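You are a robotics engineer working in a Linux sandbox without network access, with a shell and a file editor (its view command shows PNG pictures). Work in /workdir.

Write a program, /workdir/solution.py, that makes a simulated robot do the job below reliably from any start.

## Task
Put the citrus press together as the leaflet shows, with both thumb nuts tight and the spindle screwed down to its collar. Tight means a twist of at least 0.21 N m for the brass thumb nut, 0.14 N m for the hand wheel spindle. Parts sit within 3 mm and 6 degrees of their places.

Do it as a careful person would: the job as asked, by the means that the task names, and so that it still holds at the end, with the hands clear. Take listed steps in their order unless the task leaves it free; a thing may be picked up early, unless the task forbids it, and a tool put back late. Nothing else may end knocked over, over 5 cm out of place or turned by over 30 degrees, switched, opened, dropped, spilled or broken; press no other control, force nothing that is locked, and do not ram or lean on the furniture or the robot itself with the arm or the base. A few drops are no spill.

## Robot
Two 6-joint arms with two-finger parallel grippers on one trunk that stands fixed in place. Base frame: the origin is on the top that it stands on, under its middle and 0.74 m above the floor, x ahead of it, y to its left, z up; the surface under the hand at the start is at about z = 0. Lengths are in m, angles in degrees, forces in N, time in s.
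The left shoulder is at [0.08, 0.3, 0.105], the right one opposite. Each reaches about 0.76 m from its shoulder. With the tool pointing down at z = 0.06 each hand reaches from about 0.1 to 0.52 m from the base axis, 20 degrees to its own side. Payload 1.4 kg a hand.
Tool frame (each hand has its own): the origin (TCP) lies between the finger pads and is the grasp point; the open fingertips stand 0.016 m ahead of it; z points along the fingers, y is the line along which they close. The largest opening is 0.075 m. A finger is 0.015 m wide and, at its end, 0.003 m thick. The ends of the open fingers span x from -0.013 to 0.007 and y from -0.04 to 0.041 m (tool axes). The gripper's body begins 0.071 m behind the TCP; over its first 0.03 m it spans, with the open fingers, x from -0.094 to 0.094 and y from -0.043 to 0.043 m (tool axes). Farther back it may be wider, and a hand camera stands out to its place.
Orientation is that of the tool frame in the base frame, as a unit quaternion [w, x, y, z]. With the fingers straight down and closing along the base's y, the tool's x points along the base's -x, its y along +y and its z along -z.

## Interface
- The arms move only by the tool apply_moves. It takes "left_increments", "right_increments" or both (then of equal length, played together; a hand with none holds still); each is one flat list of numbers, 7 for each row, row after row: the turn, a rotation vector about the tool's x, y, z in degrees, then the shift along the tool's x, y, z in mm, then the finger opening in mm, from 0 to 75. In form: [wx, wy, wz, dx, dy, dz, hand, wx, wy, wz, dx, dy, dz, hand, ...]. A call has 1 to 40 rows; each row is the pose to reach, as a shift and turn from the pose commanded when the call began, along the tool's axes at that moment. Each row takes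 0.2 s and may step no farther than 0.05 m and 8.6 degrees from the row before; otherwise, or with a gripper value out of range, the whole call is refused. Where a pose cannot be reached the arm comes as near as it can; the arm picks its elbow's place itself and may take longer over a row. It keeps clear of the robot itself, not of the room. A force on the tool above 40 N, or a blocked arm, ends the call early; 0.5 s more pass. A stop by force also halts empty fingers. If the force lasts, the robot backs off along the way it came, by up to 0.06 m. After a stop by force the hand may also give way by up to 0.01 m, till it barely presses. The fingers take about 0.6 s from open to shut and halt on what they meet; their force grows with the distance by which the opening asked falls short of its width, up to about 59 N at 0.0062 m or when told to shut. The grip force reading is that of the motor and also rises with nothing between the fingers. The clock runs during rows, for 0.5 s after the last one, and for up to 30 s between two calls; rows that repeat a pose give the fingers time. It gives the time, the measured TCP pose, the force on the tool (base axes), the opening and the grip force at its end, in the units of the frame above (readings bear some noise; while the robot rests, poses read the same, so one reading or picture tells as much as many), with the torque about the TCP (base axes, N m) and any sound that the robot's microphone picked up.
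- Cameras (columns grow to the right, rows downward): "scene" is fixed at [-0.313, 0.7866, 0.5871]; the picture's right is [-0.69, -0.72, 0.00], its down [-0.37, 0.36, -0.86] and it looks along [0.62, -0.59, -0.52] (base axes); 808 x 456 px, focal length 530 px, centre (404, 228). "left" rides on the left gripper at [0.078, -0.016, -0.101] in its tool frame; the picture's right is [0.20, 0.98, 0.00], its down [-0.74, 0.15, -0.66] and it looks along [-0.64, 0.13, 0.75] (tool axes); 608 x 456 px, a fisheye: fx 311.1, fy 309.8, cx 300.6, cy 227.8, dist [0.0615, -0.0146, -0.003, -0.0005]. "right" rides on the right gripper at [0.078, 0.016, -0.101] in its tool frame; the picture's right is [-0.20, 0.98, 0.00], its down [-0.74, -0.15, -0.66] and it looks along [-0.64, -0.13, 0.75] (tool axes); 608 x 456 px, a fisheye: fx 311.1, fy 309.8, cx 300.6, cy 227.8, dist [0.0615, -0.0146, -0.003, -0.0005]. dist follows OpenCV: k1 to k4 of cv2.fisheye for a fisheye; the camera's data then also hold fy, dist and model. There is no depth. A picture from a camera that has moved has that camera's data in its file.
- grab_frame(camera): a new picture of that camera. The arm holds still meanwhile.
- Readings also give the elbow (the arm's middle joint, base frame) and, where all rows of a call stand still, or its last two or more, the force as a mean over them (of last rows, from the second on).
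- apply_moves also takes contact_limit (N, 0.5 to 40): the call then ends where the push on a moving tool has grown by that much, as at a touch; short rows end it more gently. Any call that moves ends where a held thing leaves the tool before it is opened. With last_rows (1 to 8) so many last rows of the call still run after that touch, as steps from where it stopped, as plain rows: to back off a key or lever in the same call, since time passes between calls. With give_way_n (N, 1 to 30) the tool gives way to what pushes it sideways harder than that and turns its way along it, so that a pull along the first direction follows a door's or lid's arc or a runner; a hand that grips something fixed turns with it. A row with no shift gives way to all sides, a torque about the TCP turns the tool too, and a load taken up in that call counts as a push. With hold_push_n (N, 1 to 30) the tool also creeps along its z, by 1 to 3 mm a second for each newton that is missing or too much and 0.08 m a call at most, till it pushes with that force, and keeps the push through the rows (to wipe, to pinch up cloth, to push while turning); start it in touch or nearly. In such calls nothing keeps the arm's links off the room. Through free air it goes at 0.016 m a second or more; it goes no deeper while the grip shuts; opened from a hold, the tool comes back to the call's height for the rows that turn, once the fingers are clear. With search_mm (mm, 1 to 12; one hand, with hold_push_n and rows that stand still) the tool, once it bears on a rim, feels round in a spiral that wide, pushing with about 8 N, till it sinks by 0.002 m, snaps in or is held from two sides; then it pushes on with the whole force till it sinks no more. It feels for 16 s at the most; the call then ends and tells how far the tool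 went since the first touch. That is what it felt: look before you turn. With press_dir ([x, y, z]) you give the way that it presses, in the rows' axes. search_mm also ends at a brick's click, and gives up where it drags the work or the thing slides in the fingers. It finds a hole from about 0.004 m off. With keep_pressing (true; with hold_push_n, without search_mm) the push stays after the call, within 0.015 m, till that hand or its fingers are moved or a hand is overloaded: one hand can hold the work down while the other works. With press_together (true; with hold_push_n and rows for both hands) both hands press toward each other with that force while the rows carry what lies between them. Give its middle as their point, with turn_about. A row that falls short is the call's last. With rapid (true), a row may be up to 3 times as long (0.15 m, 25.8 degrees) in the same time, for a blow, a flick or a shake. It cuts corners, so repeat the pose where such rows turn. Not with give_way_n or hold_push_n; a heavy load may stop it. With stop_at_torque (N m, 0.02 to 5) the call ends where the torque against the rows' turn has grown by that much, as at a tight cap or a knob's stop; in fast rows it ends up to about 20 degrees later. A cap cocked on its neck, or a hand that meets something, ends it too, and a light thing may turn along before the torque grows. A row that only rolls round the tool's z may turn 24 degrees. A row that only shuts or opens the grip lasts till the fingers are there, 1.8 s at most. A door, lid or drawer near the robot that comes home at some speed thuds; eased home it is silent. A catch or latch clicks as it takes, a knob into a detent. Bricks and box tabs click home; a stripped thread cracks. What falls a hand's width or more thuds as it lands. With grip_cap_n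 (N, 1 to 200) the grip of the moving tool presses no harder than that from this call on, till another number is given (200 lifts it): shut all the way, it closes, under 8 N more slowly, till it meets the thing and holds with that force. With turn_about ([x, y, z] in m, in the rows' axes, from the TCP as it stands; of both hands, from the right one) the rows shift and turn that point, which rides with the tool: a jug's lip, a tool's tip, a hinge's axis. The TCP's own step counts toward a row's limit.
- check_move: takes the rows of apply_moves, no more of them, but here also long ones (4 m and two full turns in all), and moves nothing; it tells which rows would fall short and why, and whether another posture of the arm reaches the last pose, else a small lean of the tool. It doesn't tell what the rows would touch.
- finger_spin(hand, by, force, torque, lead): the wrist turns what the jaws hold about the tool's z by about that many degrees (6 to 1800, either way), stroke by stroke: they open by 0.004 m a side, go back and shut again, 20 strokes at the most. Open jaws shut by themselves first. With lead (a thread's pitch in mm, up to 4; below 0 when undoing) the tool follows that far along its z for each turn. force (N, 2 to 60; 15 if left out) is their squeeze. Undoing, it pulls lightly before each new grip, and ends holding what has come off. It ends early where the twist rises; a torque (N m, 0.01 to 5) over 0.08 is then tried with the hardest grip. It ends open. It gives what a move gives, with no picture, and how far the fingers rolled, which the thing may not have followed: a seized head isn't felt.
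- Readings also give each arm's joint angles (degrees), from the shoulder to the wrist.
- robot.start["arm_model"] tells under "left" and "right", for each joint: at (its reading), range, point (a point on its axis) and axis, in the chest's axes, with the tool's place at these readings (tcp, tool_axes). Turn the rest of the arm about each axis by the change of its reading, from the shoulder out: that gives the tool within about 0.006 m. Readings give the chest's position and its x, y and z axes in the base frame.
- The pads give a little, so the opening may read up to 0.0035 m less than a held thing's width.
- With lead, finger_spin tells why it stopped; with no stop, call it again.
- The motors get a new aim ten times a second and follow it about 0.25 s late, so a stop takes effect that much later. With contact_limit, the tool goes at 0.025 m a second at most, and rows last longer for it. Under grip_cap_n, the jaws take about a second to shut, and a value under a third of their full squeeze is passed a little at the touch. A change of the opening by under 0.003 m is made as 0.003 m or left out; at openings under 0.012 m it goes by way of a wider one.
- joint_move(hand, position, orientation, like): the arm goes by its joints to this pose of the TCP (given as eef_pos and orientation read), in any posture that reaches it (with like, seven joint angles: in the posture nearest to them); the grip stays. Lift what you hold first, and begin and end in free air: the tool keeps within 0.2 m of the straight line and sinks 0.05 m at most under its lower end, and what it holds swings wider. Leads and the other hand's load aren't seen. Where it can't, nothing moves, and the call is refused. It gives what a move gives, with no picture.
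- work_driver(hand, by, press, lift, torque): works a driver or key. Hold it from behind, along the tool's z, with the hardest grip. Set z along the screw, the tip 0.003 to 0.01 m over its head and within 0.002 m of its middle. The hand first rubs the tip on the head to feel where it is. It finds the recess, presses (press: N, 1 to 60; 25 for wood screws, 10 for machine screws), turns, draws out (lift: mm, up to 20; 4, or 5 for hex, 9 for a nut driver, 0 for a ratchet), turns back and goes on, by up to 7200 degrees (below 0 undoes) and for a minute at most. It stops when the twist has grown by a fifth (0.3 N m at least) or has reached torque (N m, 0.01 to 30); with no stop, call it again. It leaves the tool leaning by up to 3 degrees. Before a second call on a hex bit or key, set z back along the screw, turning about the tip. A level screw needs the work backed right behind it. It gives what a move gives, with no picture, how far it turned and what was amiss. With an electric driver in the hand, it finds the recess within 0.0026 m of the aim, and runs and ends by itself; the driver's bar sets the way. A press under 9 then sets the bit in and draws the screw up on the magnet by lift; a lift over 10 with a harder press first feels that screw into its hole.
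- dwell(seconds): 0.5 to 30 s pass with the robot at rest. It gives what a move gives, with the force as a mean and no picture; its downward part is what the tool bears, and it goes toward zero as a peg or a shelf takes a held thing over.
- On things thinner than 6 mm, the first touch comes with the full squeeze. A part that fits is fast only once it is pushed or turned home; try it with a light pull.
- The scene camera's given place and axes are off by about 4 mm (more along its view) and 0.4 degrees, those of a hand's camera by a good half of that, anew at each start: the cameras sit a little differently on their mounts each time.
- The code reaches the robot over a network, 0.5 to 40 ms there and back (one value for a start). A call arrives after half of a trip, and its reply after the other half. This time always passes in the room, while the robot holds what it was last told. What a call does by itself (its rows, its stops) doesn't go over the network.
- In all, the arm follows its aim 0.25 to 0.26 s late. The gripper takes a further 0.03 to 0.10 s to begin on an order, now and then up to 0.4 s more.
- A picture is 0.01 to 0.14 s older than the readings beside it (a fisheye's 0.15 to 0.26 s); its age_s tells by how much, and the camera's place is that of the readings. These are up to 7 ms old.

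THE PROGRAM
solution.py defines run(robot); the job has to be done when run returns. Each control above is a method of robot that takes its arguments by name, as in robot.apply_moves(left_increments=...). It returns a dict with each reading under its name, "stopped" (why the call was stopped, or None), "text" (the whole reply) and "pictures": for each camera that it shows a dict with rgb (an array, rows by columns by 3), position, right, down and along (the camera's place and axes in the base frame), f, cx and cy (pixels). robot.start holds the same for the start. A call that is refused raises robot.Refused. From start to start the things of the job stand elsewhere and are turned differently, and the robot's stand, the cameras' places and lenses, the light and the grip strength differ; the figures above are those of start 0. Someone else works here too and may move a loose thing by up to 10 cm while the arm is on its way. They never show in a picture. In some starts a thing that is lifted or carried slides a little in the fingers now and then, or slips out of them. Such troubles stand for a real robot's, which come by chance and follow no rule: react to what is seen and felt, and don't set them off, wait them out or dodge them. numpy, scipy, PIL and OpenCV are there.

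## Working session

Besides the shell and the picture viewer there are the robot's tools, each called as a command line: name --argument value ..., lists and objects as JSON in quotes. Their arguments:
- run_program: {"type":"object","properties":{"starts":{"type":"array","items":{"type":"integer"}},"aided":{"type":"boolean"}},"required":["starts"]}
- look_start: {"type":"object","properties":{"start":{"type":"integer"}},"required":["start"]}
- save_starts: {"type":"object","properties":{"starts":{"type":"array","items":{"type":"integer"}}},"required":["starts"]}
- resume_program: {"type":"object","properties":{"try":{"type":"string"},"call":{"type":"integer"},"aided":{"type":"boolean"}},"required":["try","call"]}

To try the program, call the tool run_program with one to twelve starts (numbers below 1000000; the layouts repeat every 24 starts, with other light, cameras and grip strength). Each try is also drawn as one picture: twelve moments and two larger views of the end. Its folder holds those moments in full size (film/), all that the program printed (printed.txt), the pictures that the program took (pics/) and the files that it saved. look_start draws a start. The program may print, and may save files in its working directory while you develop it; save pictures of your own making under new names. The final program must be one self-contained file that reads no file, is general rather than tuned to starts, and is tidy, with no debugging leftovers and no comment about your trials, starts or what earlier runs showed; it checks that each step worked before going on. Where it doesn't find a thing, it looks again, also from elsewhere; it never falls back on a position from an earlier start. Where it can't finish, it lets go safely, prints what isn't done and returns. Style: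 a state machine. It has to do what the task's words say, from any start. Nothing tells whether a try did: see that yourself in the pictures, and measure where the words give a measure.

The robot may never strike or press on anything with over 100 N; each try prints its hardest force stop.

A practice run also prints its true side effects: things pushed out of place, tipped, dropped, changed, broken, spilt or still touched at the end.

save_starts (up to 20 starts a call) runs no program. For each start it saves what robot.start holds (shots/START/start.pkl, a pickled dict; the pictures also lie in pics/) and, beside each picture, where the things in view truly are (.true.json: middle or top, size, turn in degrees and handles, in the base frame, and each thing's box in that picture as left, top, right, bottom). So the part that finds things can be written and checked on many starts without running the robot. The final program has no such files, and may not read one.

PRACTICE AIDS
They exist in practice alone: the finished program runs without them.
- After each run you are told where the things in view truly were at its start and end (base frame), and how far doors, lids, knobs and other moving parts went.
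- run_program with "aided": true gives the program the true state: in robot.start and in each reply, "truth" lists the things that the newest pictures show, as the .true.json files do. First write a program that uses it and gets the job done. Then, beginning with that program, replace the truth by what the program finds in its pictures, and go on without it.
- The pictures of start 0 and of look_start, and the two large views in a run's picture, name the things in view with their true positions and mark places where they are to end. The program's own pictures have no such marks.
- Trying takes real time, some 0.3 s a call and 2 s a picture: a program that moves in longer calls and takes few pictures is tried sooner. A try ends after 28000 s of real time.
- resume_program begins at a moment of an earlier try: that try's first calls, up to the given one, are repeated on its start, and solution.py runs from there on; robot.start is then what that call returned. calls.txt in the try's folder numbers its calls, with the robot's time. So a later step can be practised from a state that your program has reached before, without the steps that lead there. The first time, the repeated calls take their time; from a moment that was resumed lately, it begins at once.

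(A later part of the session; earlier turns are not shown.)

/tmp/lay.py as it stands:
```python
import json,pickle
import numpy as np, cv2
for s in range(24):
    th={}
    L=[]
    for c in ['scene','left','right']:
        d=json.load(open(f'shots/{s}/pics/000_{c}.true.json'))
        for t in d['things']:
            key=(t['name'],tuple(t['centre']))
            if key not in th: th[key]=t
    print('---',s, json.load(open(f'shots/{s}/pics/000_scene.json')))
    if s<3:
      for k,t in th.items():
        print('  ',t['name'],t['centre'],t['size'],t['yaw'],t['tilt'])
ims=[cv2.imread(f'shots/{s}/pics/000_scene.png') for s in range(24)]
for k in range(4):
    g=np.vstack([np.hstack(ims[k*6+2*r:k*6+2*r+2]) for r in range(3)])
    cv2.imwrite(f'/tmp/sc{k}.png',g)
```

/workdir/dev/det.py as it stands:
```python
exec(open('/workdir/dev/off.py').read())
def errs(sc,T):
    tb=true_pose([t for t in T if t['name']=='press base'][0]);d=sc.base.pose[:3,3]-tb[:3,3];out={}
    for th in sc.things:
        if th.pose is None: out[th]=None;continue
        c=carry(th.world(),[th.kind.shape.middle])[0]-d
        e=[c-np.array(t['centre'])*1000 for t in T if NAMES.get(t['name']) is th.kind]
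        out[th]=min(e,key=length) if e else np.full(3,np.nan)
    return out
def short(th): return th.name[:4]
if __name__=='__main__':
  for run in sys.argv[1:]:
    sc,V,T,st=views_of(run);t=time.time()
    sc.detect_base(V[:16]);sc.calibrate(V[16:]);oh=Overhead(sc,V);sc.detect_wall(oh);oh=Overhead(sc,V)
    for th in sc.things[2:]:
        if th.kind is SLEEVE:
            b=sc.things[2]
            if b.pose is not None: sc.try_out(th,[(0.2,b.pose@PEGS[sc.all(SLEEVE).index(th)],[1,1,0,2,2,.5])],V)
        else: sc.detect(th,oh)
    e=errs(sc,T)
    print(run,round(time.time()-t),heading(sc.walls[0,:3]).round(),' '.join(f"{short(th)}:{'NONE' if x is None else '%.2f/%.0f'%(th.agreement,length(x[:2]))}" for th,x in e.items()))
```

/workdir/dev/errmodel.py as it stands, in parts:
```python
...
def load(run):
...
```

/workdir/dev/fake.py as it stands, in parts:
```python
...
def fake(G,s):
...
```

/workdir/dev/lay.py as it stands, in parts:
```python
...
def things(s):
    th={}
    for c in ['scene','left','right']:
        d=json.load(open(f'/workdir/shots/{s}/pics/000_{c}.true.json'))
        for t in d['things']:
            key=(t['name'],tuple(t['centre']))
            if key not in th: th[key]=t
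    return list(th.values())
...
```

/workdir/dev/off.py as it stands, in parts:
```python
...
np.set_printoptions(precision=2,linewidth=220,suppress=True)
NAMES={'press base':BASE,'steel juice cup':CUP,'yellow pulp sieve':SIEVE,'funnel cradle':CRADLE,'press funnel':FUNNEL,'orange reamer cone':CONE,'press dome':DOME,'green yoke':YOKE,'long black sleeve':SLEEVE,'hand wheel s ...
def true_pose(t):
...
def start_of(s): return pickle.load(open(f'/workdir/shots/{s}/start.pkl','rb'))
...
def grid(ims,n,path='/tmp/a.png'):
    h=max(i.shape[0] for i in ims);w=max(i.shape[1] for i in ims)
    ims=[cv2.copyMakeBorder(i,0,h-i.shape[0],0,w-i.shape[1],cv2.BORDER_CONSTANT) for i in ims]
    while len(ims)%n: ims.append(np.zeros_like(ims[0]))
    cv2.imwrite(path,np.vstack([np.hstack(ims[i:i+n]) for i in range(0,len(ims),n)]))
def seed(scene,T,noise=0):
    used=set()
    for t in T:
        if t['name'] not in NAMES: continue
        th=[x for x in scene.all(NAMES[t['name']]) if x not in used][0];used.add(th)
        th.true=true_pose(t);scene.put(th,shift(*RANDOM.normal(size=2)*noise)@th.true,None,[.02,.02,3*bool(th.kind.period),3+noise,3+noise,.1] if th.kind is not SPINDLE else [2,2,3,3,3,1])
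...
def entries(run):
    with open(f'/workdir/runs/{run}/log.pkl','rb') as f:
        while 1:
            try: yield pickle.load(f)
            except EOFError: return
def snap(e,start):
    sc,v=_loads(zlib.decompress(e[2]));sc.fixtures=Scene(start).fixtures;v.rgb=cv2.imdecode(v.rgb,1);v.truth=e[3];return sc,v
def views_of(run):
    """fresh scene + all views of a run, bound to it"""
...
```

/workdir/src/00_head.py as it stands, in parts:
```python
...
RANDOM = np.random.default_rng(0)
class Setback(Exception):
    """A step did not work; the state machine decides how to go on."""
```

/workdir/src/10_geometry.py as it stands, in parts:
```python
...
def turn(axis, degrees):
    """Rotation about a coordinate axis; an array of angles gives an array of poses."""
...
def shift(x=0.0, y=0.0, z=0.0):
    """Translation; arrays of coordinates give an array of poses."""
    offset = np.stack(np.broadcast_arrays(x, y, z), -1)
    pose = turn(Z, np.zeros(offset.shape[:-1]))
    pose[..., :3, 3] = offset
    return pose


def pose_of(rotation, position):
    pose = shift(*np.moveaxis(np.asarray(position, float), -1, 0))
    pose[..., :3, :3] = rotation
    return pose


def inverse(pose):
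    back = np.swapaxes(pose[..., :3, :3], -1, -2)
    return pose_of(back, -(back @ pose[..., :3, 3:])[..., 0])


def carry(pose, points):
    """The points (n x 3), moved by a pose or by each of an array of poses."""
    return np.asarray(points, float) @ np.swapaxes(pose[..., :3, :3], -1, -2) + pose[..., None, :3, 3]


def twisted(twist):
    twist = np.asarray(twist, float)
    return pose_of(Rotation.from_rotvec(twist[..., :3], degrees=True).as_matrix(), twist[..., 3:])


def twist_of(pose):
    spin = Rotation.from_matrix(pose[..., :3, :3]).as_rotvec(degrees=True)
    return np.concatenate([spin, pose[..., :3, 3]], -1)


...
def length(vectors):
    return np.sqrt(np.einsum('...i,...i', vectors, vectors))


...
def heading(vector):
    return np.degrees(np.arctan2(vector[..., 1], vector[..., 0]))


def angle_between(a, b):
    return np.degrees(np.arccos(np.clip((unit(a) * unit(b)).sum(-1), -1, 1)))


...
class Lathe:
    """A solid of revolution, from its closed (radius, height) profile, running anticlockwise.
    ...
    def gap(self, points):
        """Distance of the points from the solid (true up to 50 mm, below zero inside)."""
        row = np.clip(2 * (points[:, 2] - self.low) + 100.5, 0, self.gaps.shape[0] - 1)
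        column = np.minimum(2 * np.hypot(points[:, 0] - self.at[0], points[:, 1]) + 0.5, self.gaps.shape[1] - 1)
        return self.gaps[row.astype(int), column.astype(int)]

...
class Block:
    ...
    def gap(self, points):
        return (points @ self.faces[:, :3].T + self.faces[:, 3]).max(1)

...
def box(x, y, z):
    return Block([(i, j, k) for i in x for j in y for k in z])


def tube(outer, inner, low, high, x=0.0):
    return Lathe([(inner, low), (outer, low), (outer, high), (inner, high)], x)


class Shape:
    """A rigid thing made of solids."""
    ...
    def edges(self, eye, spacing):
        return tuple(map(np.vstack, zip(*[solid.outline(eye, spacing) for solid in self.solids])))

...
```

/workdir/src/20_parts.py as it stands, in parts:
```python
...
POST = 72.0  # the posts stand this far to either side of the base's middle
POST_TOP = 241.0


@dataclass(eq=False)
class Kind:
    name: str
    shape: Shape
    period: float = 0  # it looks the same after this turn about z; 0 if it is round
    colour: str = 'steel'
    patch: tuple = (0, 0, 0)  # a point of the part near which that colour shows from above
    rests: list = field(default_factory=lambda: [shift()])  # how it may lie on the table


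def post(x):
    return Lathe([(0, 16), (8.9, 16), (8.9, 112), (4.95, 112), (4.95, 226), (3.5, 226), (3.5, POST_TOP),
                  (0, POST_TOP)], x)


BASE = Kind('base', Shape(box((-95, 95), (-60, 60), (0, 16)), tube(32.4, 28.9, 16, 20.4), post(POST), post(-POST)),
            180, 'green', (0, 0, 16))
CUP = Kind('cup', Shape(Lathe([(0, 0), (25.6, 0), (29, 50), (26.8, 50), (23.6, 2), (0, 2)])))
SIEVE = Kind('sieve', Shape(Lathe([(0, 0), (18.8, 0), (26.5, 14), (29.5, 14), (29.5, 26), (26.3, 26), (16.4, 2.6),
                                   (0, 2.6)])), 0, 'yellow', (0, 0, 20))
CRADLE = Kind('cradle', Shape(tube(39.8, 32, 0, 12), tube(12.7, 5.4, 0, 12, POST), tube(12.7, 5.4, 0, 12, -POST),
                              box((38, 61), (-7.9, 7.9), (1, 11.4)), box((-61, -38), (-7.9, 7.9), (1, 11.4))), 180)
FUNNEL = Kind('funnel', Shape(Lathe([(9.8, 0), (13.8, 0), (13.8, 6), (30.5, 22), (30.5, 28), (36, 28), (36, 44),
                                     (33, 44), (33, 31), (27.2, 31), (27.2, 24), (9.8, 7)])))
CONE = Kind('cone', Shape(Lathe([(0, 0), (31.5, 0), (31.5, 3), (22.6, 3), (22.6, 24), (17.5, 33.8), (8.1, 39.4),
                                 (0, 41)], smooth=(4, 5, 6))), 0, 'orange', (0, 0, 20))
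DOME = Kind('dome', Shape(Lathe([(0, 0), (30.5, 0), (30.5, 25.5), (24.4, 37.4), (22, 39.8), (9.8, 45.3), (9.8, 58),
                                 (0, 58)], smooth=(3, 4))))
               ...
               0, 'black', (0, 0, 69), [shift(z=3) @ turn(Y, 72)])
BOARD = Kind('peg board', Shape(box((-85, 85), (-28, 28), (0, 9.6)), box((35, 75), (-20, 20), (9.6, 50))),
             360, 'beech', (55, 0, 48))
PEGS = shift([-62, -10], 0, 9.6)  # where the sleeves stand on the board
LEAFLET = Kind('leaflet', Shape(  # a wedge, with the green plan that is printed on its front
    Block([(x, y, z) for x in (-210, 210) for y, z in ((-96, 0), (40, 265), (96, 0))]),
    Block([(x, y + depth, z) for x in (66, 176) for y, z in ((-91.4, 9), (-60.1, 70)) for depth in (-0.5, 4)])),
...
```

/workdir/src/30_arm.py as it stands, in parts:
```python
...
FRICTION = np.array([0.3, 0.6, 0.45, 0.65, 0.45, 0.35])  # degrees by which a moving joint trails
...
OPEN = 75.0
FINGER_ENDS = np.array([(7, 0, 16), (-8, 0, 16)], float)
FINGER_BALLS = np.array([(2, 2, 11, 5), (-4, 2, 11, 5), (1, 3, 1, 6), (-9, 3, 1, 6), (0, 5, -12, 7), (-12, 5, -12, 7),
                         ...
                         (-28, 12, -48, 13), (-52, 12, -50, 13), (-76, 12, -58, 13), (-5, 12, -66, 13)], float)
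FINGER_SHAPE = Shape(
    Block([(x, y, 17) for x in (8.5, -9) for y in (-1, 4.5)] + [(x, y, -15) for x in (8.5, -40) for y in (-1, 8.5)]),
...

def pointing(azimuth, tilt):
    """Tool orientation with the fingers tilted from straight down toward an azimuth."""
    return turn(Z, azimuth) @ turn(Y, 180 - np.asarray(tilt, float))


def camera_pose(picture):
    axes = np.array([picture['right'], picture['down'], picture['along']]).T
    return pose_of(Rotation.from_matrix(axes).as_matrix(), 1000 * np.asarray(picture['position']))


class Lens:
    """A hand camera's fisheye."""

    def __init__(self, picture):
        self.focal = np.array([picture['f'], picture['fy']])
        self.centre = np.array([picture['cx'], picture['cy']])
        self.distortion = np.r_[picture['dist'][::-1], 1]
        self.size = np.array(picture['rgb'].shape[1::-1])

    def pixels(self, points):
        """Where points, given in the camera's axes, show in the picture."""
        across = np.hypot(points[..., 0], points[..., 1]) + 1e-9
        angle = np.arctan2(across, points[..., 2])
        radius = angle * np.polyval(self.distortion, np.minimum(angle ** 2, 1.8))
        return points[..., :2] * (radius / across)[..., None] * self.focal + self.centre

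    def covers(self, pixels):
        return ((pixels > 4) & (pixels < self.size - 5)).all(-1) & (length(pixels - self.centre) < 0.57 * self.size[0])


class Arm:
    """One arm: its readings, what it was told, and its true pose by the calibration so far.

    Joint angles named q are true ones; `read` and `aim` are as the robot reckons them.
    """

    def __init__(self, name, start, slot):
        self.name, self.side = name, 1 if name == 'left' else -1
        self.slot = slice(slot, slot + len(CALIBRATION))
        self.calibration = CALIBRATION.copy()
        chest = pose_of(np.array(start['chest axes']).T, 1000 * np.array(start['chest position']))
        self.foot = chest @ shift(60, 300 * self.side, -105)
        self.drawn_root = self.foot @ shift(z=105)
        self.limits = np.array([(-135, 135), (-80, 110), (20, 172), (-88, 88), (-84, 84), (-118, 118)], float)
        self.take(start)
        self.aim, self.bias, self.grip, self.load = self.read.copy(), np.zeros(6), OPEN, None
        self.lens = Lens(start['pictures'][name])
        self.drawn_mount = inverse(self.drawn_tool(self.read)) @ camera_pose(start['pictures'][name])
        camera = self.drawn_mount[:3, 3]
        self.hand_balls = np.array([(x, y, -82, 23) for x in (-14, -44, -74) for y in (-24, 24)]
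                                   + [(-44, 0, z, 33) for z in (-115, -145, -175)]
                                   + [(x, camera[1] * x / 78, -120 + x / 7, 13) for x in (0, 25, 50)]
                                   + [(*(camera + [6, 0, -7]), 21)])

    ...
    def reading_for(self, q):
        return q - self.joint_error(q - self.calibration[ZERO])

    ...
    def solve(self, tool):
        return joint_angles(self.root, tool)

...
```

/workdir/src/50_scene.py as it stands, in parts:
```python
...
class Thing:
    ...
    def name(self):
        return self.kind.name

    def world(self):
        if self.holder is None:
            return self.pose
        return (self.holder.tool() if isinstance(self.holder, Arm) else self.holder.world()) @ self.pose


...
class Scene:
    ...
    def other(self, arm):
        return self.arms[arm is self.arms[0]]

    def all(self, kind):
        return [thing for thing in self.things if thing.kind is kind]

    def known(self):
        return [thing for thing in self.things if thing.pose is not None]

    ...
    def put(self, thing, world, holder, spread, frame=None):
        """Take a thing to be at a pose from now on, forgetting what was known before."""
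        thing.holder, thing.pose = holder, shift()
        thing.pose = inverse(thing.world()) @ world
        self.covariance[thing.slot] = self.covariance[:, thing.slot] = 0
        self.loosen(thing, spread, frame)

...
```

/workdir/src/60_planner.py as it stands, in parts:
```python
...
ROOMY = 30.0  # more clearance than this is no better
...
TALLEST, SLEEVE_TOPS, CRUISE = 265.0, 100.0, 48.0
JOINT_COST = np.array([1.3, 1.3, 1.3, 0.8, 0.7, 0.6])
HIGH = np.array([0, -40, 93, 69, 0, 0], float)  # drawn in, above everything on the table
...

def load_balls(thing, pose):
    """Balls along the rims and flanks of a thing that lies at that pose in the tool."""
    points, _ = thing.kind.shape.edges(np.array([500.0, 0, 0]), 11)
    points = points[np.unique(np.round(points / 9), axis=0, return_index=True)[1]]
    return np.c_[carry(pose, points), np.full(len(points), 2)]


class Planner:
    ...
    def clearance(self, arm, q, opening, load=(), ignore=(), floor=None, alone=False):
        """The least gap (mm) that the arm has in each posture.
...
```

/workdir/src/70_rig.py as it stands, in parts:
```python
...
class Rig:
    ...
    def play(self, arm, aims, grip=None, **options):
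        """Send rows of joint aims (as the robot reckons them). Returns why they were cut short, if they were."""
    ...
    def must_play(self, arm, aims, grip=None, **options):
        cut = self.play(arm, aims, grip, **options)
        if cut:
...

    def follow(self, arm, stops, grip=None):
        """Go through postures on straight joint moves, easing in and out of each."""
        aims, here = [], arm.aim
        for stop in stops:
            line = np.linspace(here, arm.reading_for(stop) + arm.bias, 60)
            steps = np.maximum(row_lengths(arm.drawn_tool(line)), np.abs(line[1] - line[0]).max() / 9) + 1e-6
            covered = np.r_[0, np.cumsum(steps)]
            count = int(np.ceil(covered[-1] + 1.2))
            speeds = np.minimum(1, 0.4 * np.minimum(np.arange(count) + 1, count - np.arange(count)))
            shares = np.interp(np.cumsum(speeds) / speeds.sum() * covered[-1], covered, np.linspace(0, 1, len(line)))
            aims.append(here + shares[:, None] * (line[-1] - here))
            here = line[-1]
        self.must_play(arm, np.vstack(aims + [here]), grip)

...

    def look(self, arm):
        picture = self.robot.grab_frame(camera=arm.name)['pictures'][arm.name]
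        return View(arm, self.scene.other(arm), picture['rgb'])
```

```bash
cd /workdir; cat > /tmp/c.py <<'E'
exec(open('/workdir/dev/off.py').read())
import json
best=[]
for f in glob.glob('/workdir/shots/*/pics/000_*.true.json'):
    if 'scene' in f: continue
    for t in json.load(open(f))['things']:
        if t['name'] in('hand wheel spindle','press dome') and 'box' in t:
            b=t['box'];best.append((t['name'],-(b[2]-b[0])*(b[3]-b[1]),f,b))
best.sort();ims=[]
for n in ('hand wheel spindle','press dome'):
  for _,a,f,b in [x for x in best if x[0]==n][:10 if 'spin' in n else 5]:
    im=cv2.imread(f.replace('.true.json','.png'));c=((b[0]+b[2])//2,(b[1]+b[3])//2);h=int(max(b[2]-b[0],b[3]-b[1])*.65)
    im=cv2.copyMakeBorder(im,300,300,300,300,0)[c[1]+300-h:c[1]+300+h,c[0]+300-h:c[0]+300+h]
    im=cv2.resize((255*(im/255.)**.7).astype(np.uint8),(300,300),interpolation=cv2.INTER_CUBIC);cv2.putText(im,f[15:26],(3,14),0,.5,(0,0,255));ims.append(im)
grid(ims,5)
E
python3 /tmp/c.py
```

```text
(no output)
```

View /tmp/a.png

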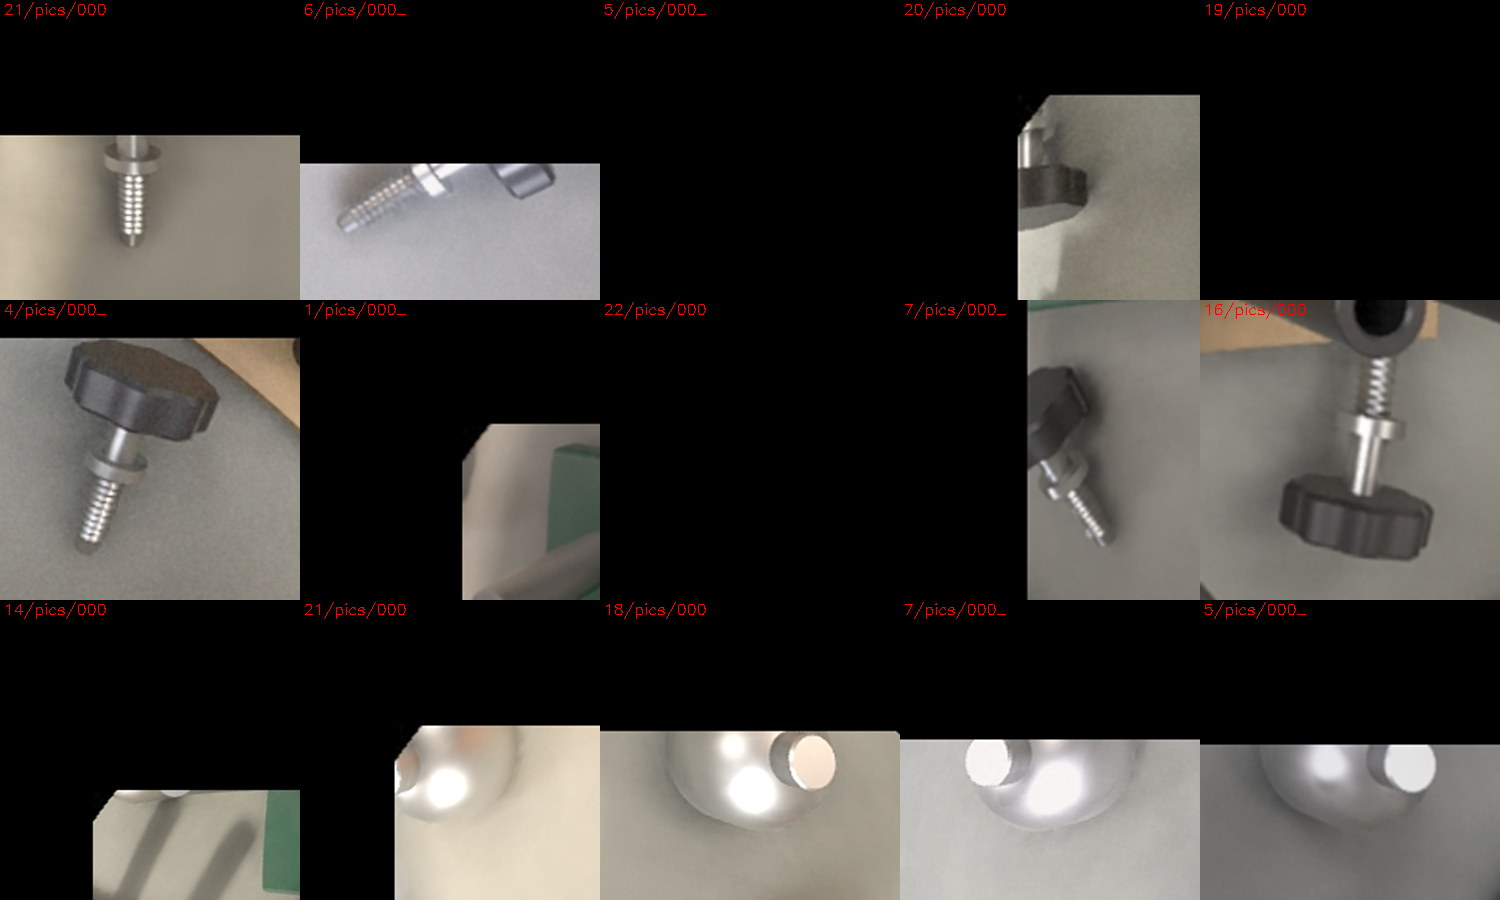

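```bash
cd /workdir
python3 - <<'E'
p='src/20_parts.py';s=open(p).read()
a=s.index("@dataclass(eq=False)\nclass Kind");b=s.index("BOARD = Kind")
s=s[:a]+'''def pointing(azimuth, tilt):
    """Tool orientation with the fingers tilted from straight down toward an azimuth."""
    return turn(Z, azimuth) @ turn(Y, 180 - np.asarray(tilt, float))


@dataclass(eq=False)
class Hold:
    """A way to hold a part: the tool's pose in the part's axes, and the width between the fingers."""
    tool: np.ndarray
    width: float
    drawback: float


def pinches(width, floors, tilts, places=(shift(),), drawback=0.0):
    """Holds that lean toward the x axis of each place, with the fingertips down to each floor."""
    return [Hold(place @ shift(z=floor + 7 * np.cos(np.radians(tilt)) + 8 * np.sin(np.radians(abs(tilt))))
                 @ pointing(0, tilt) @ shift(1, 0, -9), width, drawback + abs(tilt) / 30)
            for place in places for floor in floors for tilt in tilts]


@dataclass(eq=False)
class Kind:
    name: str
    shape: Shape
    period: float = 0  # it looks the same after this turn about z; 0 if it is round
    colour: str = 'steel'
    patch: tuple = (0, 0, 0)  # a point of the part near which that colour shows from above
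    holds: list = ()
    rests: list = field(default_factory=lambda: [shift()])  # how it may lie on the table

    def turns(self):
        """The turns about z that make no difference."""
        return turn(Z, np.arange(0, 360, self.period or 7.5))


def post(x):
    return Lathe([(0, 16), (8.9, 16), (8.9, 112), (4.95, 112), (4.95, POST_THREAD), (3.5, POST_THREAD),
                  (3.5, POST_TOP), (0, POST_TOP)], x)


STEEP = range(-20, 41, 10)
BASE = Kind('base', Shape(box((-95, 95), (-60, 60), (0, 16)), tube(32.4, 28.9, 16, 20.4), post(POST), post(-POST)),
            180, 'green', (0, 0, 16))
CUP = Kind('cup', Shape(Lathe([(0, 0), (25.6, 0), (29, 50), (26.8, 50), (23.6, 2), (0, 2)])),
           holds=pinches(56, [30], STEEP))
SIEVE = Kind('sieve', Shape(Lathe([(0, 0), (18.8, 0), (26.5, 14), (29.5, 14), (29.5, 26), (26.3, 26), (16.4, 2.6),
                                   (0, 2.6)])), 0, 'yellow', (0, 0, 20), pinches(59, [16], STEEP))
CRADLE = Kind('cradle', Shape(tube(39.8, 32, 0, 12), tube(12.7, 5.4, 0, 12, POST), tube(12.7, 5.4, 0, 12, -POST),
                              box((38, 61), (-7.9, 7.9), (1, 11.4)), box((-61, -38), (-7.9, 7.9), (1, 11.4))), 180,
              holds=pinches(8, [2.5], range(20, 41, 5), [turn(Z, around) @ shift(35.6) @ turn(Z, side)
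                                                         for around in range(45, 136, 15) for side in (90, -90)]))
FUNNEL = Kind('funnel', Shape(Lathe([(9.8, 0), (13.8, 0), (13.8, 6), (30.5, 22), (30.5, 28), (36, 28), (36, 44),
                                     (33, 44), (33, 31), (27.2, 31), (27.2, 24), (9.8, 7)])),
              holds=pinches(3.5, [33.5], STEEP, shift(y=[34.1, -34.1])))
CONE = Kind('cone', Shape(Lathe([(0, 0), (31.5, 0), (31.5, 3), (22.6, 3), (22.6, 24), (17.5, 33.8), (8.1, 39.4),
                                 (0, 41)], smooth=(4, 5, 6))), 0, 'orange', (0, 0, 20), pinches(45, [11], STEEP))
DOME = Kind('dome', Shape(Lathe([(0, 0), (30.5, 0), (30.5, 25.5), (24.4, 37.4), (22, 39.8), (9.8, 45.3), (9.8, 58),
                                 (0, 58)], smooth=(2, 3, 4))), holds=pinches(19.6, [47], STEEP))
SLEEVE = Kind('sleeve', Shape(tube(9.1, 5.2, 0, 90)), 0, 'black', (0, 0, 50), pinches(18.2, [36, 58], range(30, 66, 5)))
YOKE = Kind('yoke', Shape(tube(17, 5.9, 0, 14), tube(12.6, 5.3, 0, 14, POST), tube(12.6, 5.3, 0, 14, -POST),
                          box((14, 62), (-8, 8), (1, 13.5)), box((-62, -14), (-8, 8), (1, 13.5))),
            180, 'green', (0, 0, 12),
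            pinches(34, [2.5], range(20, 46, 5), turn(Z, [-27, -14, 0, 14, 27]), 1.5)
            + pinches(16, [2.5], range(20, 46, 5), shift([-36, 36])))
NUT = Kind('nut', Shape(Lathe([(3.7, 0), (8.6, 0), (8.6, 5.7), (14, 5.7), (14, 15.3), (3.7, 15.3)])),
           0, 'brass', (0, 0, 12), pinches(28, [3.5], range(20, 46, 5)))
SPINDLE = Kind('spindle', Shape(Lathe([(0, 0), (3, 0), (5, 8), (5, 33), (11.5, 33), (11.5, 38), (4.2, 38), (4.2, 61),
                                       (24, 61), (24, 77.5), (0, 77.5)], smooth=(2,))),
               0, 'black', (0, 0, 69), pinches(48, [59], range(30, 91, 10)), [shift(z=3) @ turn(Y, 72)])
'''+s[b:]
s=s.replace("POST_TOP = 241.0","POST_THREAD, POST_TOP = 226.0, 241.0")
s=s.rstrip('\n')+'''


@dataclass(eq=False)
class Step:
    """A step of the leaflet: a part and its seat, in the base's axes."""
    kind: Kind
    seat: np.ndarray
    narrows: tuple  # the heights at which it has to find its way in, from the top down
    play: float  # how far to the side it may be there
    twist: float = 0  # N m for a tight thread
    pitch: float = 0


STEPS = [Step(CUP, shift(z=16), (20.4,), 3),
         Step(SIEVE, shift(z=52), (66,), 4),
         Step(CRADLE, shift(z=112), (POST_TOP, POST_THREAD), 1.8),
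         Step(FUNNEL, shift(z=96), (124,), 4),
         Step(CONE, shift(z=127), (140,), 1.5),
         Step(DOME, shift(z=130), (168,), 4),
         *(Step(SLEEVE, shift(x, 0, 124), (POST_TOP, POST_THREAD), 1.6) for x in (POST, -POST)),
         Step(YOKE, shift(z=214), (POST_TOP, POST_THREAD), 1.7),
         *(Step(NUT, shift(x, 0, 228), (POST_TOP,), 1, 0.21, 1.5) for x in (POST, -POST)),
         Step(SPINDLE, shift(z=195), (228,), 2, 0.14, 3)]


'''
open(p,'w').write(s)
p='src/30_arm.py';s=open(p).read()
a=s.index("def pointing(");b=s.index("def camera_pose");s=s[:a]+s[b:]
s=s.replace("self.aim, self.bias, self.grip, self.load = self.read.copy(), np.zeros(6), OPEN, None",
"self.aim, self.grip, self.load = self.read.copy(), OPEN, None\n        self.leads = np.array([-FRICTION, FRICTION])  # how far ahead to aim a joint that goes down, or up")
open(p,'w').write(s)

p='src/70_rig.py';s=open(p).read()
s=s.replace("arm.reading_for(stop) + arm.bias","arm.reading_for(stop) + arm.leads.mean(0)")
s=s.replace('''    def look(self''','''    def slide(self, arm, tools, pace=10.0, free=True, grip=None, **options):
        """Move the tool on straight lines through poses, by `pace` mm a row, with allowance for friction.

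        If the tool moves freely, the joints' leads are corrected by how well they arrive.
        """
        path = [arm.tool()]
        for tool in tools:
            start, way = path[-1], twist_of(inverse(path[-1]) @ tool)
            count = int(np.ceil(max(length(way[3:]) / pace, length(way[:3]) / min(0.7 * pace, 7), 0.1)))
            shares = np.arange(1, count + 1) / count
            if tool is tools[-1] and count > 1:
                shares = np.r_[shares[:-1], 1 - 0.4 / count, 1 - 0.12 / count, 1]
            path += list(start @ twisted(shares[:, None] * way))
        q = arm.solve(np.array(path[1:]))
        if (arm.leeway(q) < -1.5).any():
            raise Setback(f'the {arm.name} arm cannot reach there')
        return self.lead(arm, q, free, grip, **options)

    def lead(self, arm, q, free=True, grip=None, **options):
        """Go through postures, one a row, with each joint aimed ahead by its friction."""
        reads, middle = np.vstack([arm.read, arm.reading_for(q)]), arm.leads.mean(0)
        reached, ways = arm.read, []
        for read in reads[1:]:
            moving = np.abs(read - reached) > 0.035
            ways.append(np.where(moving, np.sign(read - reached), ways[-1] if ways else 0))
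            reached = np.where(moving, read, reached)
        aims = reads[1:] + middle + np.array(ways) * (arm.leads[1] - middle)
        aims = np.vstack([aims, aims[-1], reads[-1] + middle])
        cut = self.play(arm, np.clip(aims, *(arm.limits + [-1.5, 1.5]).T), grip, **options)
        if free and not cut:
            change = np.clip(0.7 * (reads[-1] - arm.read), -0.3, 0.3) * np.abs(ways[-1])
            arm.leads += change * (0.6 + 0.4 * ways[-1] * [[-1], [1]])
            middle, half = arm.leads.mean(0), np.clip((arm.leads[1] - arm.leads[0]) / 2, 0.4 * FRICTION, 1.8 * FRICTION)
            arm.leads = np.clip(middle, -2.5, 2.5) + half * [[-1], [1]]
        return cut

    def glide(self, arm, tools, pace=14.0, grip=None):
        """Slide through free air."""
        cut = self.slide(arm, tools, pace, grip=grip) if len(tools) else None
        if cut:
            raise Setback(f'the {arm.name} arm was stopped ({cut})')

    def settle(self, arm, tool, points, tolerance):
        """Nudge the tool till some points (in its axes) are where that pose has them, above all sideways."""
        for nudges in range(7):
            miss = length((carry(arm.tool(), points) - carry(tool, points)) * [1, 1, 0.5]).max()
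            if miss < tolerance * (1 + 0.08 * nudges):
                return True
            self.glide(arm, [tool], 5)
        return False

    def grip(self, arm, opening, force=None):
        options = {'grip_cap_n': force} if force else {}
        self.must_play(arm, [arm.aim] * (3 if force else 2), opening, **options)

    def look(self''')
open(p,'w').write(s)

p='src/60_planner.py';s=open(p).read()
s=s.rstrip('\n')+'''

    # --- taking and placing ---

    def ease(self, arm, tools, rise, opening, thing):
        """How easily the arm can work at each tool pose, and straight above it; below zero if it cannot."""
        heights = np.linspace(0, rise, int(rise / 35) + 2)
        q = arm.solve(shift(z=heights[:, None]) @ tools)
        leeway = arm.leeway(q).min(0)
        room, reachable = np.zeros(len(tools)), leeway > 1
        if reachable.any():
            gaps = self.clearance(arm, q[:, reachable].reshape(-1, 6), opening, ignore=[thing], alone=True)
            room[reachable] = gaps.reshape(len(heights), -1).min(0)
        return np.where(reachable & (room > 2.5), 10 + 14 * np.tanh(room / 12) + 7 * np.tanh(leeway / 6), -1)

    def lane(self, arm, tool, opening, thing=None, hold=None):
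        """Tool poses on a straight way from a tight place to a roomy one; None if there is none."""
        load = load_balls(thing, inverse(hold)) if thing else ()
        ways = np.vstack([pointing(np.arange(0, 360, 15), tilt)[:, :3, Z] for tilt in (90, 125)] + [(0, 0, 1)])
        ways = np.vstack([ways, tool[:3, X], -tool[:3, X], -tool[:3, Z]])
        ways = ways[ways[:, Z] > -0.3]

        def room(tools):
            return self.clearance(arm, arm.solve(tools), opening, load, [thing], self.floor, alone=True)

        first = room(tool[None])[0]
        least = np.full(len(ways), ROOMY)
        for distance in np.arange(0, 200, 12):
            tools = pose_of(np.eye(3), distance * ways) @ tool
            gaps = room(tools)
            least = np.minimum(least, gaps if distance else ROOMY)
            if (gaps[least >= least.max() - 3] > 19).any():
                return [tools[np.argmax(np.where(gaps > 19, least + gaps / 100, -ROOMY))]] if distance else []
            keep = least > min(first - 1.5, 4)
            ways, least = ways[keep], least[keep]
            if not len(ways):
                break
        return None

    def options(self, arm, thing, world, rise, holds):
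        """For each hold the tool poses (by the part's turns) that have the part at `world`, and their ease."""
        tools = world @ thing.kind.turns() @ np.array([hold.tool for hold in holds])[:, None]
        ease = np.full(tools.shape[:2], -1.0)
        for width in {hold.width for hold in holds}:
            some = [hold.width == width for hold in holds]
            ease[some] = self.ease(arm, tools[some].reshape(-1, 4, 4), rise, gape(width), thing).reshape(sum(some), -1)
        slant = np.degrees(np.arcsin(np.abs(tools[..., Z, Y])))
        return tools, np.where(ease > 0, ease - slant / 2, ease)

    def access(self, arm, thing, hold, tools, ease, rise):
        """The best of the tool poses for a hold that has a lane: its index and the lane, or None."""
        for index in np.argsort(-ease)[:6]:
            if ease[index] > 0:
                lane = self.lane(arm, shift(z=rise) @ tools[index], gape(hold.width), thing, hold.tool)
                if lane is not None:
                    return index, lane
        return None

    def transfer(self, thing, start, rise, goal, goal_rise, shunned=()):
        """The best arm and hold to take a thing from one pose to another, with their worth; or None."""
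        holds, choices = thing.kind.holds, []
        for arm in self.scene.arms:
            taking = self.options(arm, thing, start, rise, holds)
            able = np.flatnonzero(taking[1].max(1) > 0)
            if len(able):
                placing = self.options(arm, thing, goal, goal_rise, [holds[i] for i in able])
                for i, tools, ease in zip(able, *placing):
                    worth = min(taking[1][i].max(), ease.max()) + 0.3 * ease.max() - holds[i].drawback
                    if ease.max() > 0:
                        worth -= 3 * shunned.count((arm, holds[i]))
                        choices.append((worth, arm, holds[i], (taking[0][i], taking[1][i], rise), (tools, ease, goal_rise)))
        for worth, arm, hold, *ends in sorted(choices, key=lambda choice: -choice[0])[:10]:
            if all(self.access(arm, thing, hold, *end) for end in ends):
                return worth, arm, hold
        return None

    def stopover(self, thing, rise, goal, goal_rise):
        """A pose on the table by way of which a thing gets to its goal in two transfers; or None."""
        found = []
        for _ in range(400):
            spot = shift(RANDOM.uniform(100, 520), RANDOM.uniform(-400, 400)) @ turn(Z, RANDOM.uniform(0, 360))
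            spot = spot @ thing.kind.rests[RANDOM.integers(len(thing.kind.rests))]
            centres = carry(spot, load_balls(thing, shift())[:, :3])
            others = self.scene.fixtures + [(other.kind.shape, other.world()) for other in self.scene.known() if other is not thing]
            if min(shape.gap(carry(inverse(pose), centres)).min() for shape, pose in others) < 22:
                continue
            first = self.transfer(thing, thing.world(), rise, spot, LIFT)
            second = first and self.transfer(thing, spot, LIFT, goal, goal_rise)
            if second:
                found.append((min(first[0], second[0]), spot))
                if len(found) == 4:
                    break
        return max(found, key=lambda option: option[0])[1] if found else None


'''
s=s.replace("def load_balls(",'''def gape(width):
    """How wide the fingers open round a part."""
    return min(max(width + 11, 17), OPEN)


def load_balls(''')
s=s.replace("JOINT_COST =","LIFT = 72.0  # a part is lifted and lowered straight by this much\nJOINT_COST =")
open(p,'w').write(s)
E
rm src/80_survey.py
cat > /tmp/c.py <<'E'
exec(open('/workdir/dev/off.py').read())
from lay import things
for s in map(int,sys.argv[1:]):
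    st=start_of(s);sc=Scene(st);T=things(s);seed(sc,T);pl=Planner(sc);pl.floor=CRUISE;lf=sc.things[1]
    a=np.radians(-45 if lf.pose is None or abs(heading(lf.pose[:3,1]))>25 else 0);sc.walls=np.array([[np.cos(a),np.sin(a),0,690 if a==0 else 545]])
    if sc.base.pose is None: print(s,'no base');continue
    out=[];t0=time.time()
    for step in STEPS:
        c=[t for t in sc.all(step.kind) if not t.fitted];th=c[0];goal=sc.base.pose@step.seat;gr=step.narrows[0]-step.seat[2,3]+8
        if th.pose is None: out.append(th.name[:4]+'?')
        else:
            r=pl.transfer(th,th.world(),LIFT,goal,gr)
            if r: out.append('%s:%s%d/%.0f'%(th.name[:4],r[1].name[0],angle_between(r[2].tool[:3,2],-np.eye(3)[2]).round(),r[0]))
            else:
                t=time.time();sp=pl.stopover(th,LIFT,goal,gr);out.append(th.name[:4].upper()+(':relay%.0fs'%(time.time()-t) if sp is not None else ':FAIL'))
        sc.put(th,goal,sc.base,[0]*6);th.fitted=True
    print(s,round(time.time()-t0),' '.join(out),flush=True)
E
cp /tmp/c.py dev/feas.py; (timeout 550 python3 /tmp/c.py $(seq 0 11) > /tmp/o1 2>&1 &  timeout 550 python3 /tmp/c.py $(seq 12 23) > /tmp/o2 2>&1; wait); cat /tmp/o1 /tmp/o2
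```

```text
0 19 cup:r20/35 siev:l30/31 crad:l35/35 funn:l30/32 CONE:FAIL dome:r30/36 slee:r40/30 slee:l40/30 yoke:l35/37 nut:r40/32 nut:r45/31 spin:r70/38
1 45 cup:l20/36 siev:l30/31 crad:l40/38 funn:l30/32 CONE:FAIL DOME:relay1s slee:l50/29 slee:l40/30 yoke:l35/38 nut:l40/32 nut:l45/32 spin:l80/37
2 42 cup:r40/32 siev:l30/31 crad:l35/39 funn:l30/32 CONE:FAIL dome:r30/36 slee:r40/30 slee:l40/30 yoke:l35/37 nut:l45/30 nut:l40/31 spin:l90/18
3 25 cup:l20/35 siev:r30/31 crad:r35/39 funn:r30/32 CONE:FAIL dome:r30/36 slee:r40/30 slee:r40/30 yoke:l40/37 nut:r45/31 nut:r45/30 SPIN:FAIL
4 23 cup:l20/36 siev:l20/31 crad:l40/38 funn:l30/32 CONE:FAIL dome:l30/36 slee:l40/30 slee:l45/30 YOKE:FAIL nut:l35/32 nut:l40/32 spin:r80/36
5 69 cup:r40/32 siev:l20/28 CRAD:FAIL funn:l30/32 CONE:FAIL dome:l40/36 slee:r60/29 slee:l45/30 yoke:l45/32 NUT:FAIL nut:l40/32 spin:r80/37
6 43 cup:l20/30 siev? crad:l40/35 funn:l30/32 CONE:FAIL dome:l30/36 slee:l45/30 slee:l45/30 YOKE:FAIL nut:r45/31 nut:l40/29 spin:r70/38
7 33 cup:l40/32 siev:l30/31 crad:l35/39 funn:r30/32 CONE:FAIL dome:r40/36 slee:l40/30 slee:l40/30 yoke:l35/35 nut:r40/32 nut:l45/30 spin:l90/28
8 35 cup:l40/32 siev? crad:l40/38 funn:l30/32 CONE:FAIL DOME:relay1s slee:l40/30 slee:l40/30 yoke:l40/36 nut:l45/31 nut:l35/29 SPIN:FAIL
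9 43 cup:l40/32 siev:l30/31 crad:l40/37 funn:r30/32 CONE:FAIL dome:l30/36 slee:l40/30 slee:l40/30 YOKE:relay1s nut:r35/32 nut:l35/29 spin:r50/35
10 15 cup:r10/32 siev:l30/31 crad:r35/39 funn:r30/32 CONE:FAIL dome:r30/36 slee:r40/30 slee:r40/30 yoke:r40/37 nut:r40/32 nut:r45/31 SPIN:FAIL
11 6 cup:l20/36 siev:l30/31 crad:l40/38 funn:l30/32 cone? dome:l40/36 slee:l45/30 slee:r60/29 yoke:l35/38 nut:l35/32 nut:l40/28 SPIN:FAIL
12 30 cup:l20/36 siev:l30/31 crad:l35/39 funn:l30/32 CONE:FAIL dome:l40/36 slee:l45/30 slee:l45/30 yoke:l35/38 nut:l35/32 nut:l40/32 spin:r70/38
13 42 cup:l20/34 siev:l30/31 crad:l35/38 funn:l30/32 CONE:FAIL dome:r40/36 slee:l40/30 slee:l45/30 yoke:l35/37 nut:r40/32 nut:l45/29 spin:r90/36
14 57 cup:l20/30 siev:l30/31 crad:l40/35 funn:l30/32 CONE:FAIL dome:l30/36 slee:l40/30 slee:l45/30 YOKE:FAIL nut:l40/29 nut? spin:l90/26
15 43 cup:l40/32 siev:l30/31 crad:l40/37 funn:l30/32 CONE:FAIL dome? slee:l40/30 slee:l45/30 yoke:l45/35 nut:l35/29 nut:r45/32 spin:r60/37
16 24 cup:l40/32 siev:l30/31 crad:l35/39 funn:l30/32 CONE:FAIL dome:l40/36 slee:l45/30 slee:l40/30 yoke:l35/37 nut:l45/31 nut:r45/32 SPIN:FAIL
17 13 cup:l40/32 siev:l30/31 crad:l40/37 funn:l30/32 CONE:FAIL dome:l30/36 slee:l40/30 slee:l50/29 YOKE:FAIL nut:l45/32 nut:l45/31 spin:l80/28
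18 29 cup:l20/36 siev:l20/31 crad:l30/35 funn:l30/32 CONE:FAIL dome:r40/36 slee:r45/30 slee:l45/30 yoke:l40/37 nut:r40/29 nut:l40/32 SPIN:FAIL
19 27 cup? siev:l30/31 crad:l40/37 funn:r30/32 CONE:FAIL dome:r30/36 slee:r40/30 slee:r50/29 yoke:r40/37 nut:r35/32 nut:r45/31 spin:l90/18
20 32 cup:l10/32 siev:l10/31 crad:l40/37 funn:l30/32 CONE:FAIL dome:l30/36 slee:l45/30 slee:l45/30 YOKE:FAIL nut:l40/29 nut:l40/29 spin:l80/37
21 18 cup:r20/33 siev:l30/31 crad:l35/39 funn:r30/32 CONE:FAIL dome:r30/36 slee:r50/29 slee:r40/30 yoke:l35/37 nut:r45/31 nut:l40/32 spin:r80/37
22 34 cup:l20/36 siev:l20/31 crad:l35/36 funn:l30/32 CONE:FAIL dome:r40/36 slee:r50/29 slee:l40/30 yoke:l40/37 nut:r45/29 NUT:relay1s spin:r60/38
23 28 cup:l20/36 siev:l20/31 crad:l35/39 funn? CONE:FAIL dome:l40/36 slee:l40/30 slee:l45/29 yoke:l35/38 nut:l40/32 nut:l40/31 spin:l80/37
```

```bash
cd /workdir; python3 - <<'E'
p='src/20_parts.py';s=open(p).read()
s=s.replace("STEEP = range(-20, 41, 10)\n","STEEP, LEANING = range(-20, 41, 10), (0, 10, 20, 26, 32, 38, 44)\n")
s=s.replace("range(20, 41, 5), [turn(Z, around) @ shift(35.6) @ turn(Z, side)\n                                                         for","LEANING, [turn(Z, around) @ shift(35.6) @ turn(Z, side)\n                                                for")
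s=s.replace("range(20, 46, 5)","LEANING").replace("pinches(45, [11], STEEP)","pinches(45, [13.5], STEEP)")
s=s.replace("pinches(48, [59], range(30, 91, 10))","pinches(48, [59], range(30, 111, 10))")
open(p,'w').write(s)
p='src/30_arm.py';s=open(p).read()
a=s.index("FINGER_ENDS");b=s.index("FINGER_SHAPE = ")
s=s[:a]+'''FINGER_BALLS = np.array([(4.5, 1, 13.5, 2.5), (-5.5, 1, 13.5, 2.5), (1, 1, 4, 5), (-8, 1, 4, 5), (0, 4, -10, 7),
                         (-12, 4, -10, 7), (-23, 4, -12, 6), (-2, 9, -28, 10), (-20, 9, -28, 10), (-37, 8, -30, 9),
                         (-5, 12, -48, 13), (-28, 12, -48, 13), (-52, 12, -50, 13), (-76, 12, -58, 13),
                         (-5, 12, -66, 13)], float)
'''+s[b:]
open(p,'w').write(s)
p='src/60_planner.py';s=open(p).read()
s=s.replace("(room > 2.5)","(room > 1.5)").replace("max(width + 11, 17)","max(width + 9, 17)")
open(p,'w').write(s)
p='dev/feas.py';s=open(p).read()
s=s.replace("    for step in STEPS:\n","    sp=sc.all(SPINDLE)[0]\n    if sp.pose is not None: sp.pose=None\n    for step in STEPS:\n")
open(p,'w').write(s)
E
(timeout 550 python3 dev/feas.py $(seq 0 11) > /tmp/o1 2>&1 &  timeout 550 python3 dev/feas.py $(seq 12 23) > /tmp/o2 2>&1; wait); cat /tmp/o1 /tmp/o2 | sed -E 's/ [a-z]+:[lr][0-9]+\/(2[5-9]|3[0-9])//g'
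```

```text
0 1 spin?
1 1 DOME:relay1s spin?
2 1 spin?
3 1 spin?
4 2 YOKE:FAIL spin?
5 36 CRAD:relay0s YOKE:relay0s NUT:FAIL spin?
6 7 siev? YOKE:FAIL spin?
7 1 spin?
8 1 siev? DOME:relay0s spin?
9 1 YOKE:relay0s spin?
10 1 spin?
11 0 cone? spin?
12 1 spin?
13 1 spin?
14 9 YOKE:FAIL nut? spin?
15 1 dome? spin?
16 1 spin?
17 3 YOKE:FAIL spin?
18 1 spin?
19 1 cup? spin?
20 9 YOKE:FAIL spin?
21 1 spin?
22 2 NUT:relay1s spin?
23 1 funn? spin?
```

```bash
cd /workdir; cat > /tmp/c.py <<'E'
exec(open('/workdir/dev/off.py').read())
from lay import things
for s,k,si in ((4,YOKE,8),(6,YOKE,8),(14,YOKE,8),(17,YOKE,8),(20,YOKE,8),(5,NUT,9)):
    st=start_of(s);sc=Scene(st);T=things(s);seed(sc,T);pl=Planner(sc);pl.floor=CRUISE;lf=sc.things[1]
    a=np.radians(-45 if lf.pose is None or abs(heading(lf.pose[:3,1]))>25 else 0);sc.walls=np.array([[np.cos(a),np.sin(a),0,690 if a==0 else 545]])
    for step in STEPS[:si]:
        th=[t for t in sc.all(step.kind) if not t.fitted][0];sc.put(th,sc.base.pose@step.seat,sc.base,[0]*6);th.fitted=True
    th=sc.all(k)[0];step=STEPS[si];goal=sc.base.pose@step.seat;gr=step.narrows[0]-step.seat[2,3]+8
    print(s,th.pose[:2,3],sc.base.pose[:2,3],heading(sc.base.pose[:3,0]))
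    for arm in sc.arms:
        print(' ',arm.name,pl.options(arm,th,th.pose,LIFT,k.holds)[1].max().round(),pl.options(arm,th,goal,gr,k.holds)[1].max().round(), heading((inverse(sc.base.pose)@arm.foot)[:3,3]).round())
E
python3 /tmp/c.py
```

```text
4 [677. 263.] [428. 250.] 168.0
  left -1.0 31.0 4.0
  right -1.0 -1.0 68.0
6 [410. 471.] [317. 231.] -104.0
  left 31.0 -1.0 -91.0
  right -1.0 -1.0 -12.0
14 [364. 592.] [321. 262.] -89.0
  left 31.0 -1.0 -99.0
  right -1.0 -1.0 -26.0
17 [669. 284.] [470. 178.] 122.0
  left -1.0 31.0 41.0
  right -1.0 -1.0 107.0
20 [440. 458.] [315. 271.] -90.0
  left 31.0 -1.0 -96.0
  right -1.0 -1.0 -24.0
5 [  68. -169.] [486.  36.] -34.00000000000001
  left 31.0 -1.0 -178.0
  right 31.0 -1.0 -108.0
```

```bash
cd /workdir; python3 - <<'E'
p='src/20_parts.py';s=open(p).read()
s=s.replace("(0, 10, 20, 26, 32, 38, 44)","(0, 10, 20, 26, 32, 38, 44, 52, 60, 68)")
s=s.replace("turn(Z, [-27, -14, 0, 14, 27]), 1.5)\n            + pinches(16, [2.5], LEANING, shift([-36, 36])))","turn(Z, [-29, -15, 0, 15, 29]), 1)\n            + pinches(16, [2.5], LEANING, shift([-36, 36]), 1.5) + pinches(25, [2.5], LEANING, shift([-POST, POST]), 9))")
s=s.replace("PEGS = shift([-62, -10], 0, 9.6)  # where the sleeves stand on the board\n","PEGS = shift([-62, -10], 0, 9.6)  # where the sleeves stand on the board\nPERCHES = {YOKE: shift(55, 0, 50), NUT: shift(64, 9, 50)}  # where these can rest on the board's block\n")
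open(p,'w').write(s)
p='src/60_planner.py';s=open(p).read()
a=s.index("    def stopover(")
s=s[:a]+'''    def stopover(self, thing, rise, goal, goal_rise):
        """A resting pose by way of which a thing gets to its goal in two transfers; or None."""
        kind, (board,), found = thing.kind, self.scene.all(BOARD), []
        others = [other for other in self.scene.known() if other is not thing]
        solids = self.scene.fixtures + [(other.kind.shape, other.world()) for other in others]
        points = load_balls(thing, shift())[:, :3]

        def spots():
            for _ in range(300):
                spot = shift(RANDOM.uniform(100, 520), RANDOM.uniform(-400, 400)) @ turn(Z, RANDOM.uniform(0, 360))
                spot = spot @ kind.rests[RANDOM.integers(len(kind.rests))]
                if min(shape.gap(carry(inverse(pose) @ spot, points)).min() for shape, pose in solids) > 22:
                    yield spot
            if kind in PERCHES and board.pose is not None:
                yield from board.world() @ PERCHES[kind] @ turn(Z, np.arange(25, 160, 13) if kind.period else [0])

        for spot in spots():
            if len(found) >= 5 and max(option[0] for option in found) > 24 and spot[Z, 3] < 30:
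                break
            second = self.transfer(thing, spot, LIFT, goal, goal_rise)
            first = second and self.transfer(thing, thing.world(), rise, spot, LIFT)
            if first:
                found.append((min(first[0], second[0]), spot))
        return max(found, key=lambda option: option[0], default=None)


'''
open(p,'w').write(s)
p='dev/feas.py';s=open(p).read()
s=s.replace("':relay%.0fs'%(time.time()-t)","':relay%.0fs/%.0f/z%.0f'%(time.time()-t,sp[0],sp[1][2,3])")
open(p,'w').write(s)
E
(timeout 550 python3 dev/feas.py $(seq 0 11) > /tmp/o1 2>&1 &  timeout 550 python3 dev/feas.py $(seq 12 23) > /tmp/o2 2>&1; wait); cat /tmp/o1 /tmp/o2 | sed -E 's/ [a-z]+:[lr][0-9]+\/(2[6-9]|3[0-9])//g; s/ [a-z]+\?//g' | awk 'NF>2'
```

```text
1 2 DOME:relay1s/36/z0
4 7 YOKE:FAIL
5 12 CRAD:relay0s/27/z0 YOKE:relay0s/35/z0 NUT:relay10s/27/z50
6 5 YOKE:relay4s/32/z50
8 1 DOME:relay0s/36/z0
14 5 YOKE:relay4s/29/z50
17 7 YOKE:FAIL
20 6 YOKE:relay4s/27/z50
22 2 NUT:relay1s/31/z0
```

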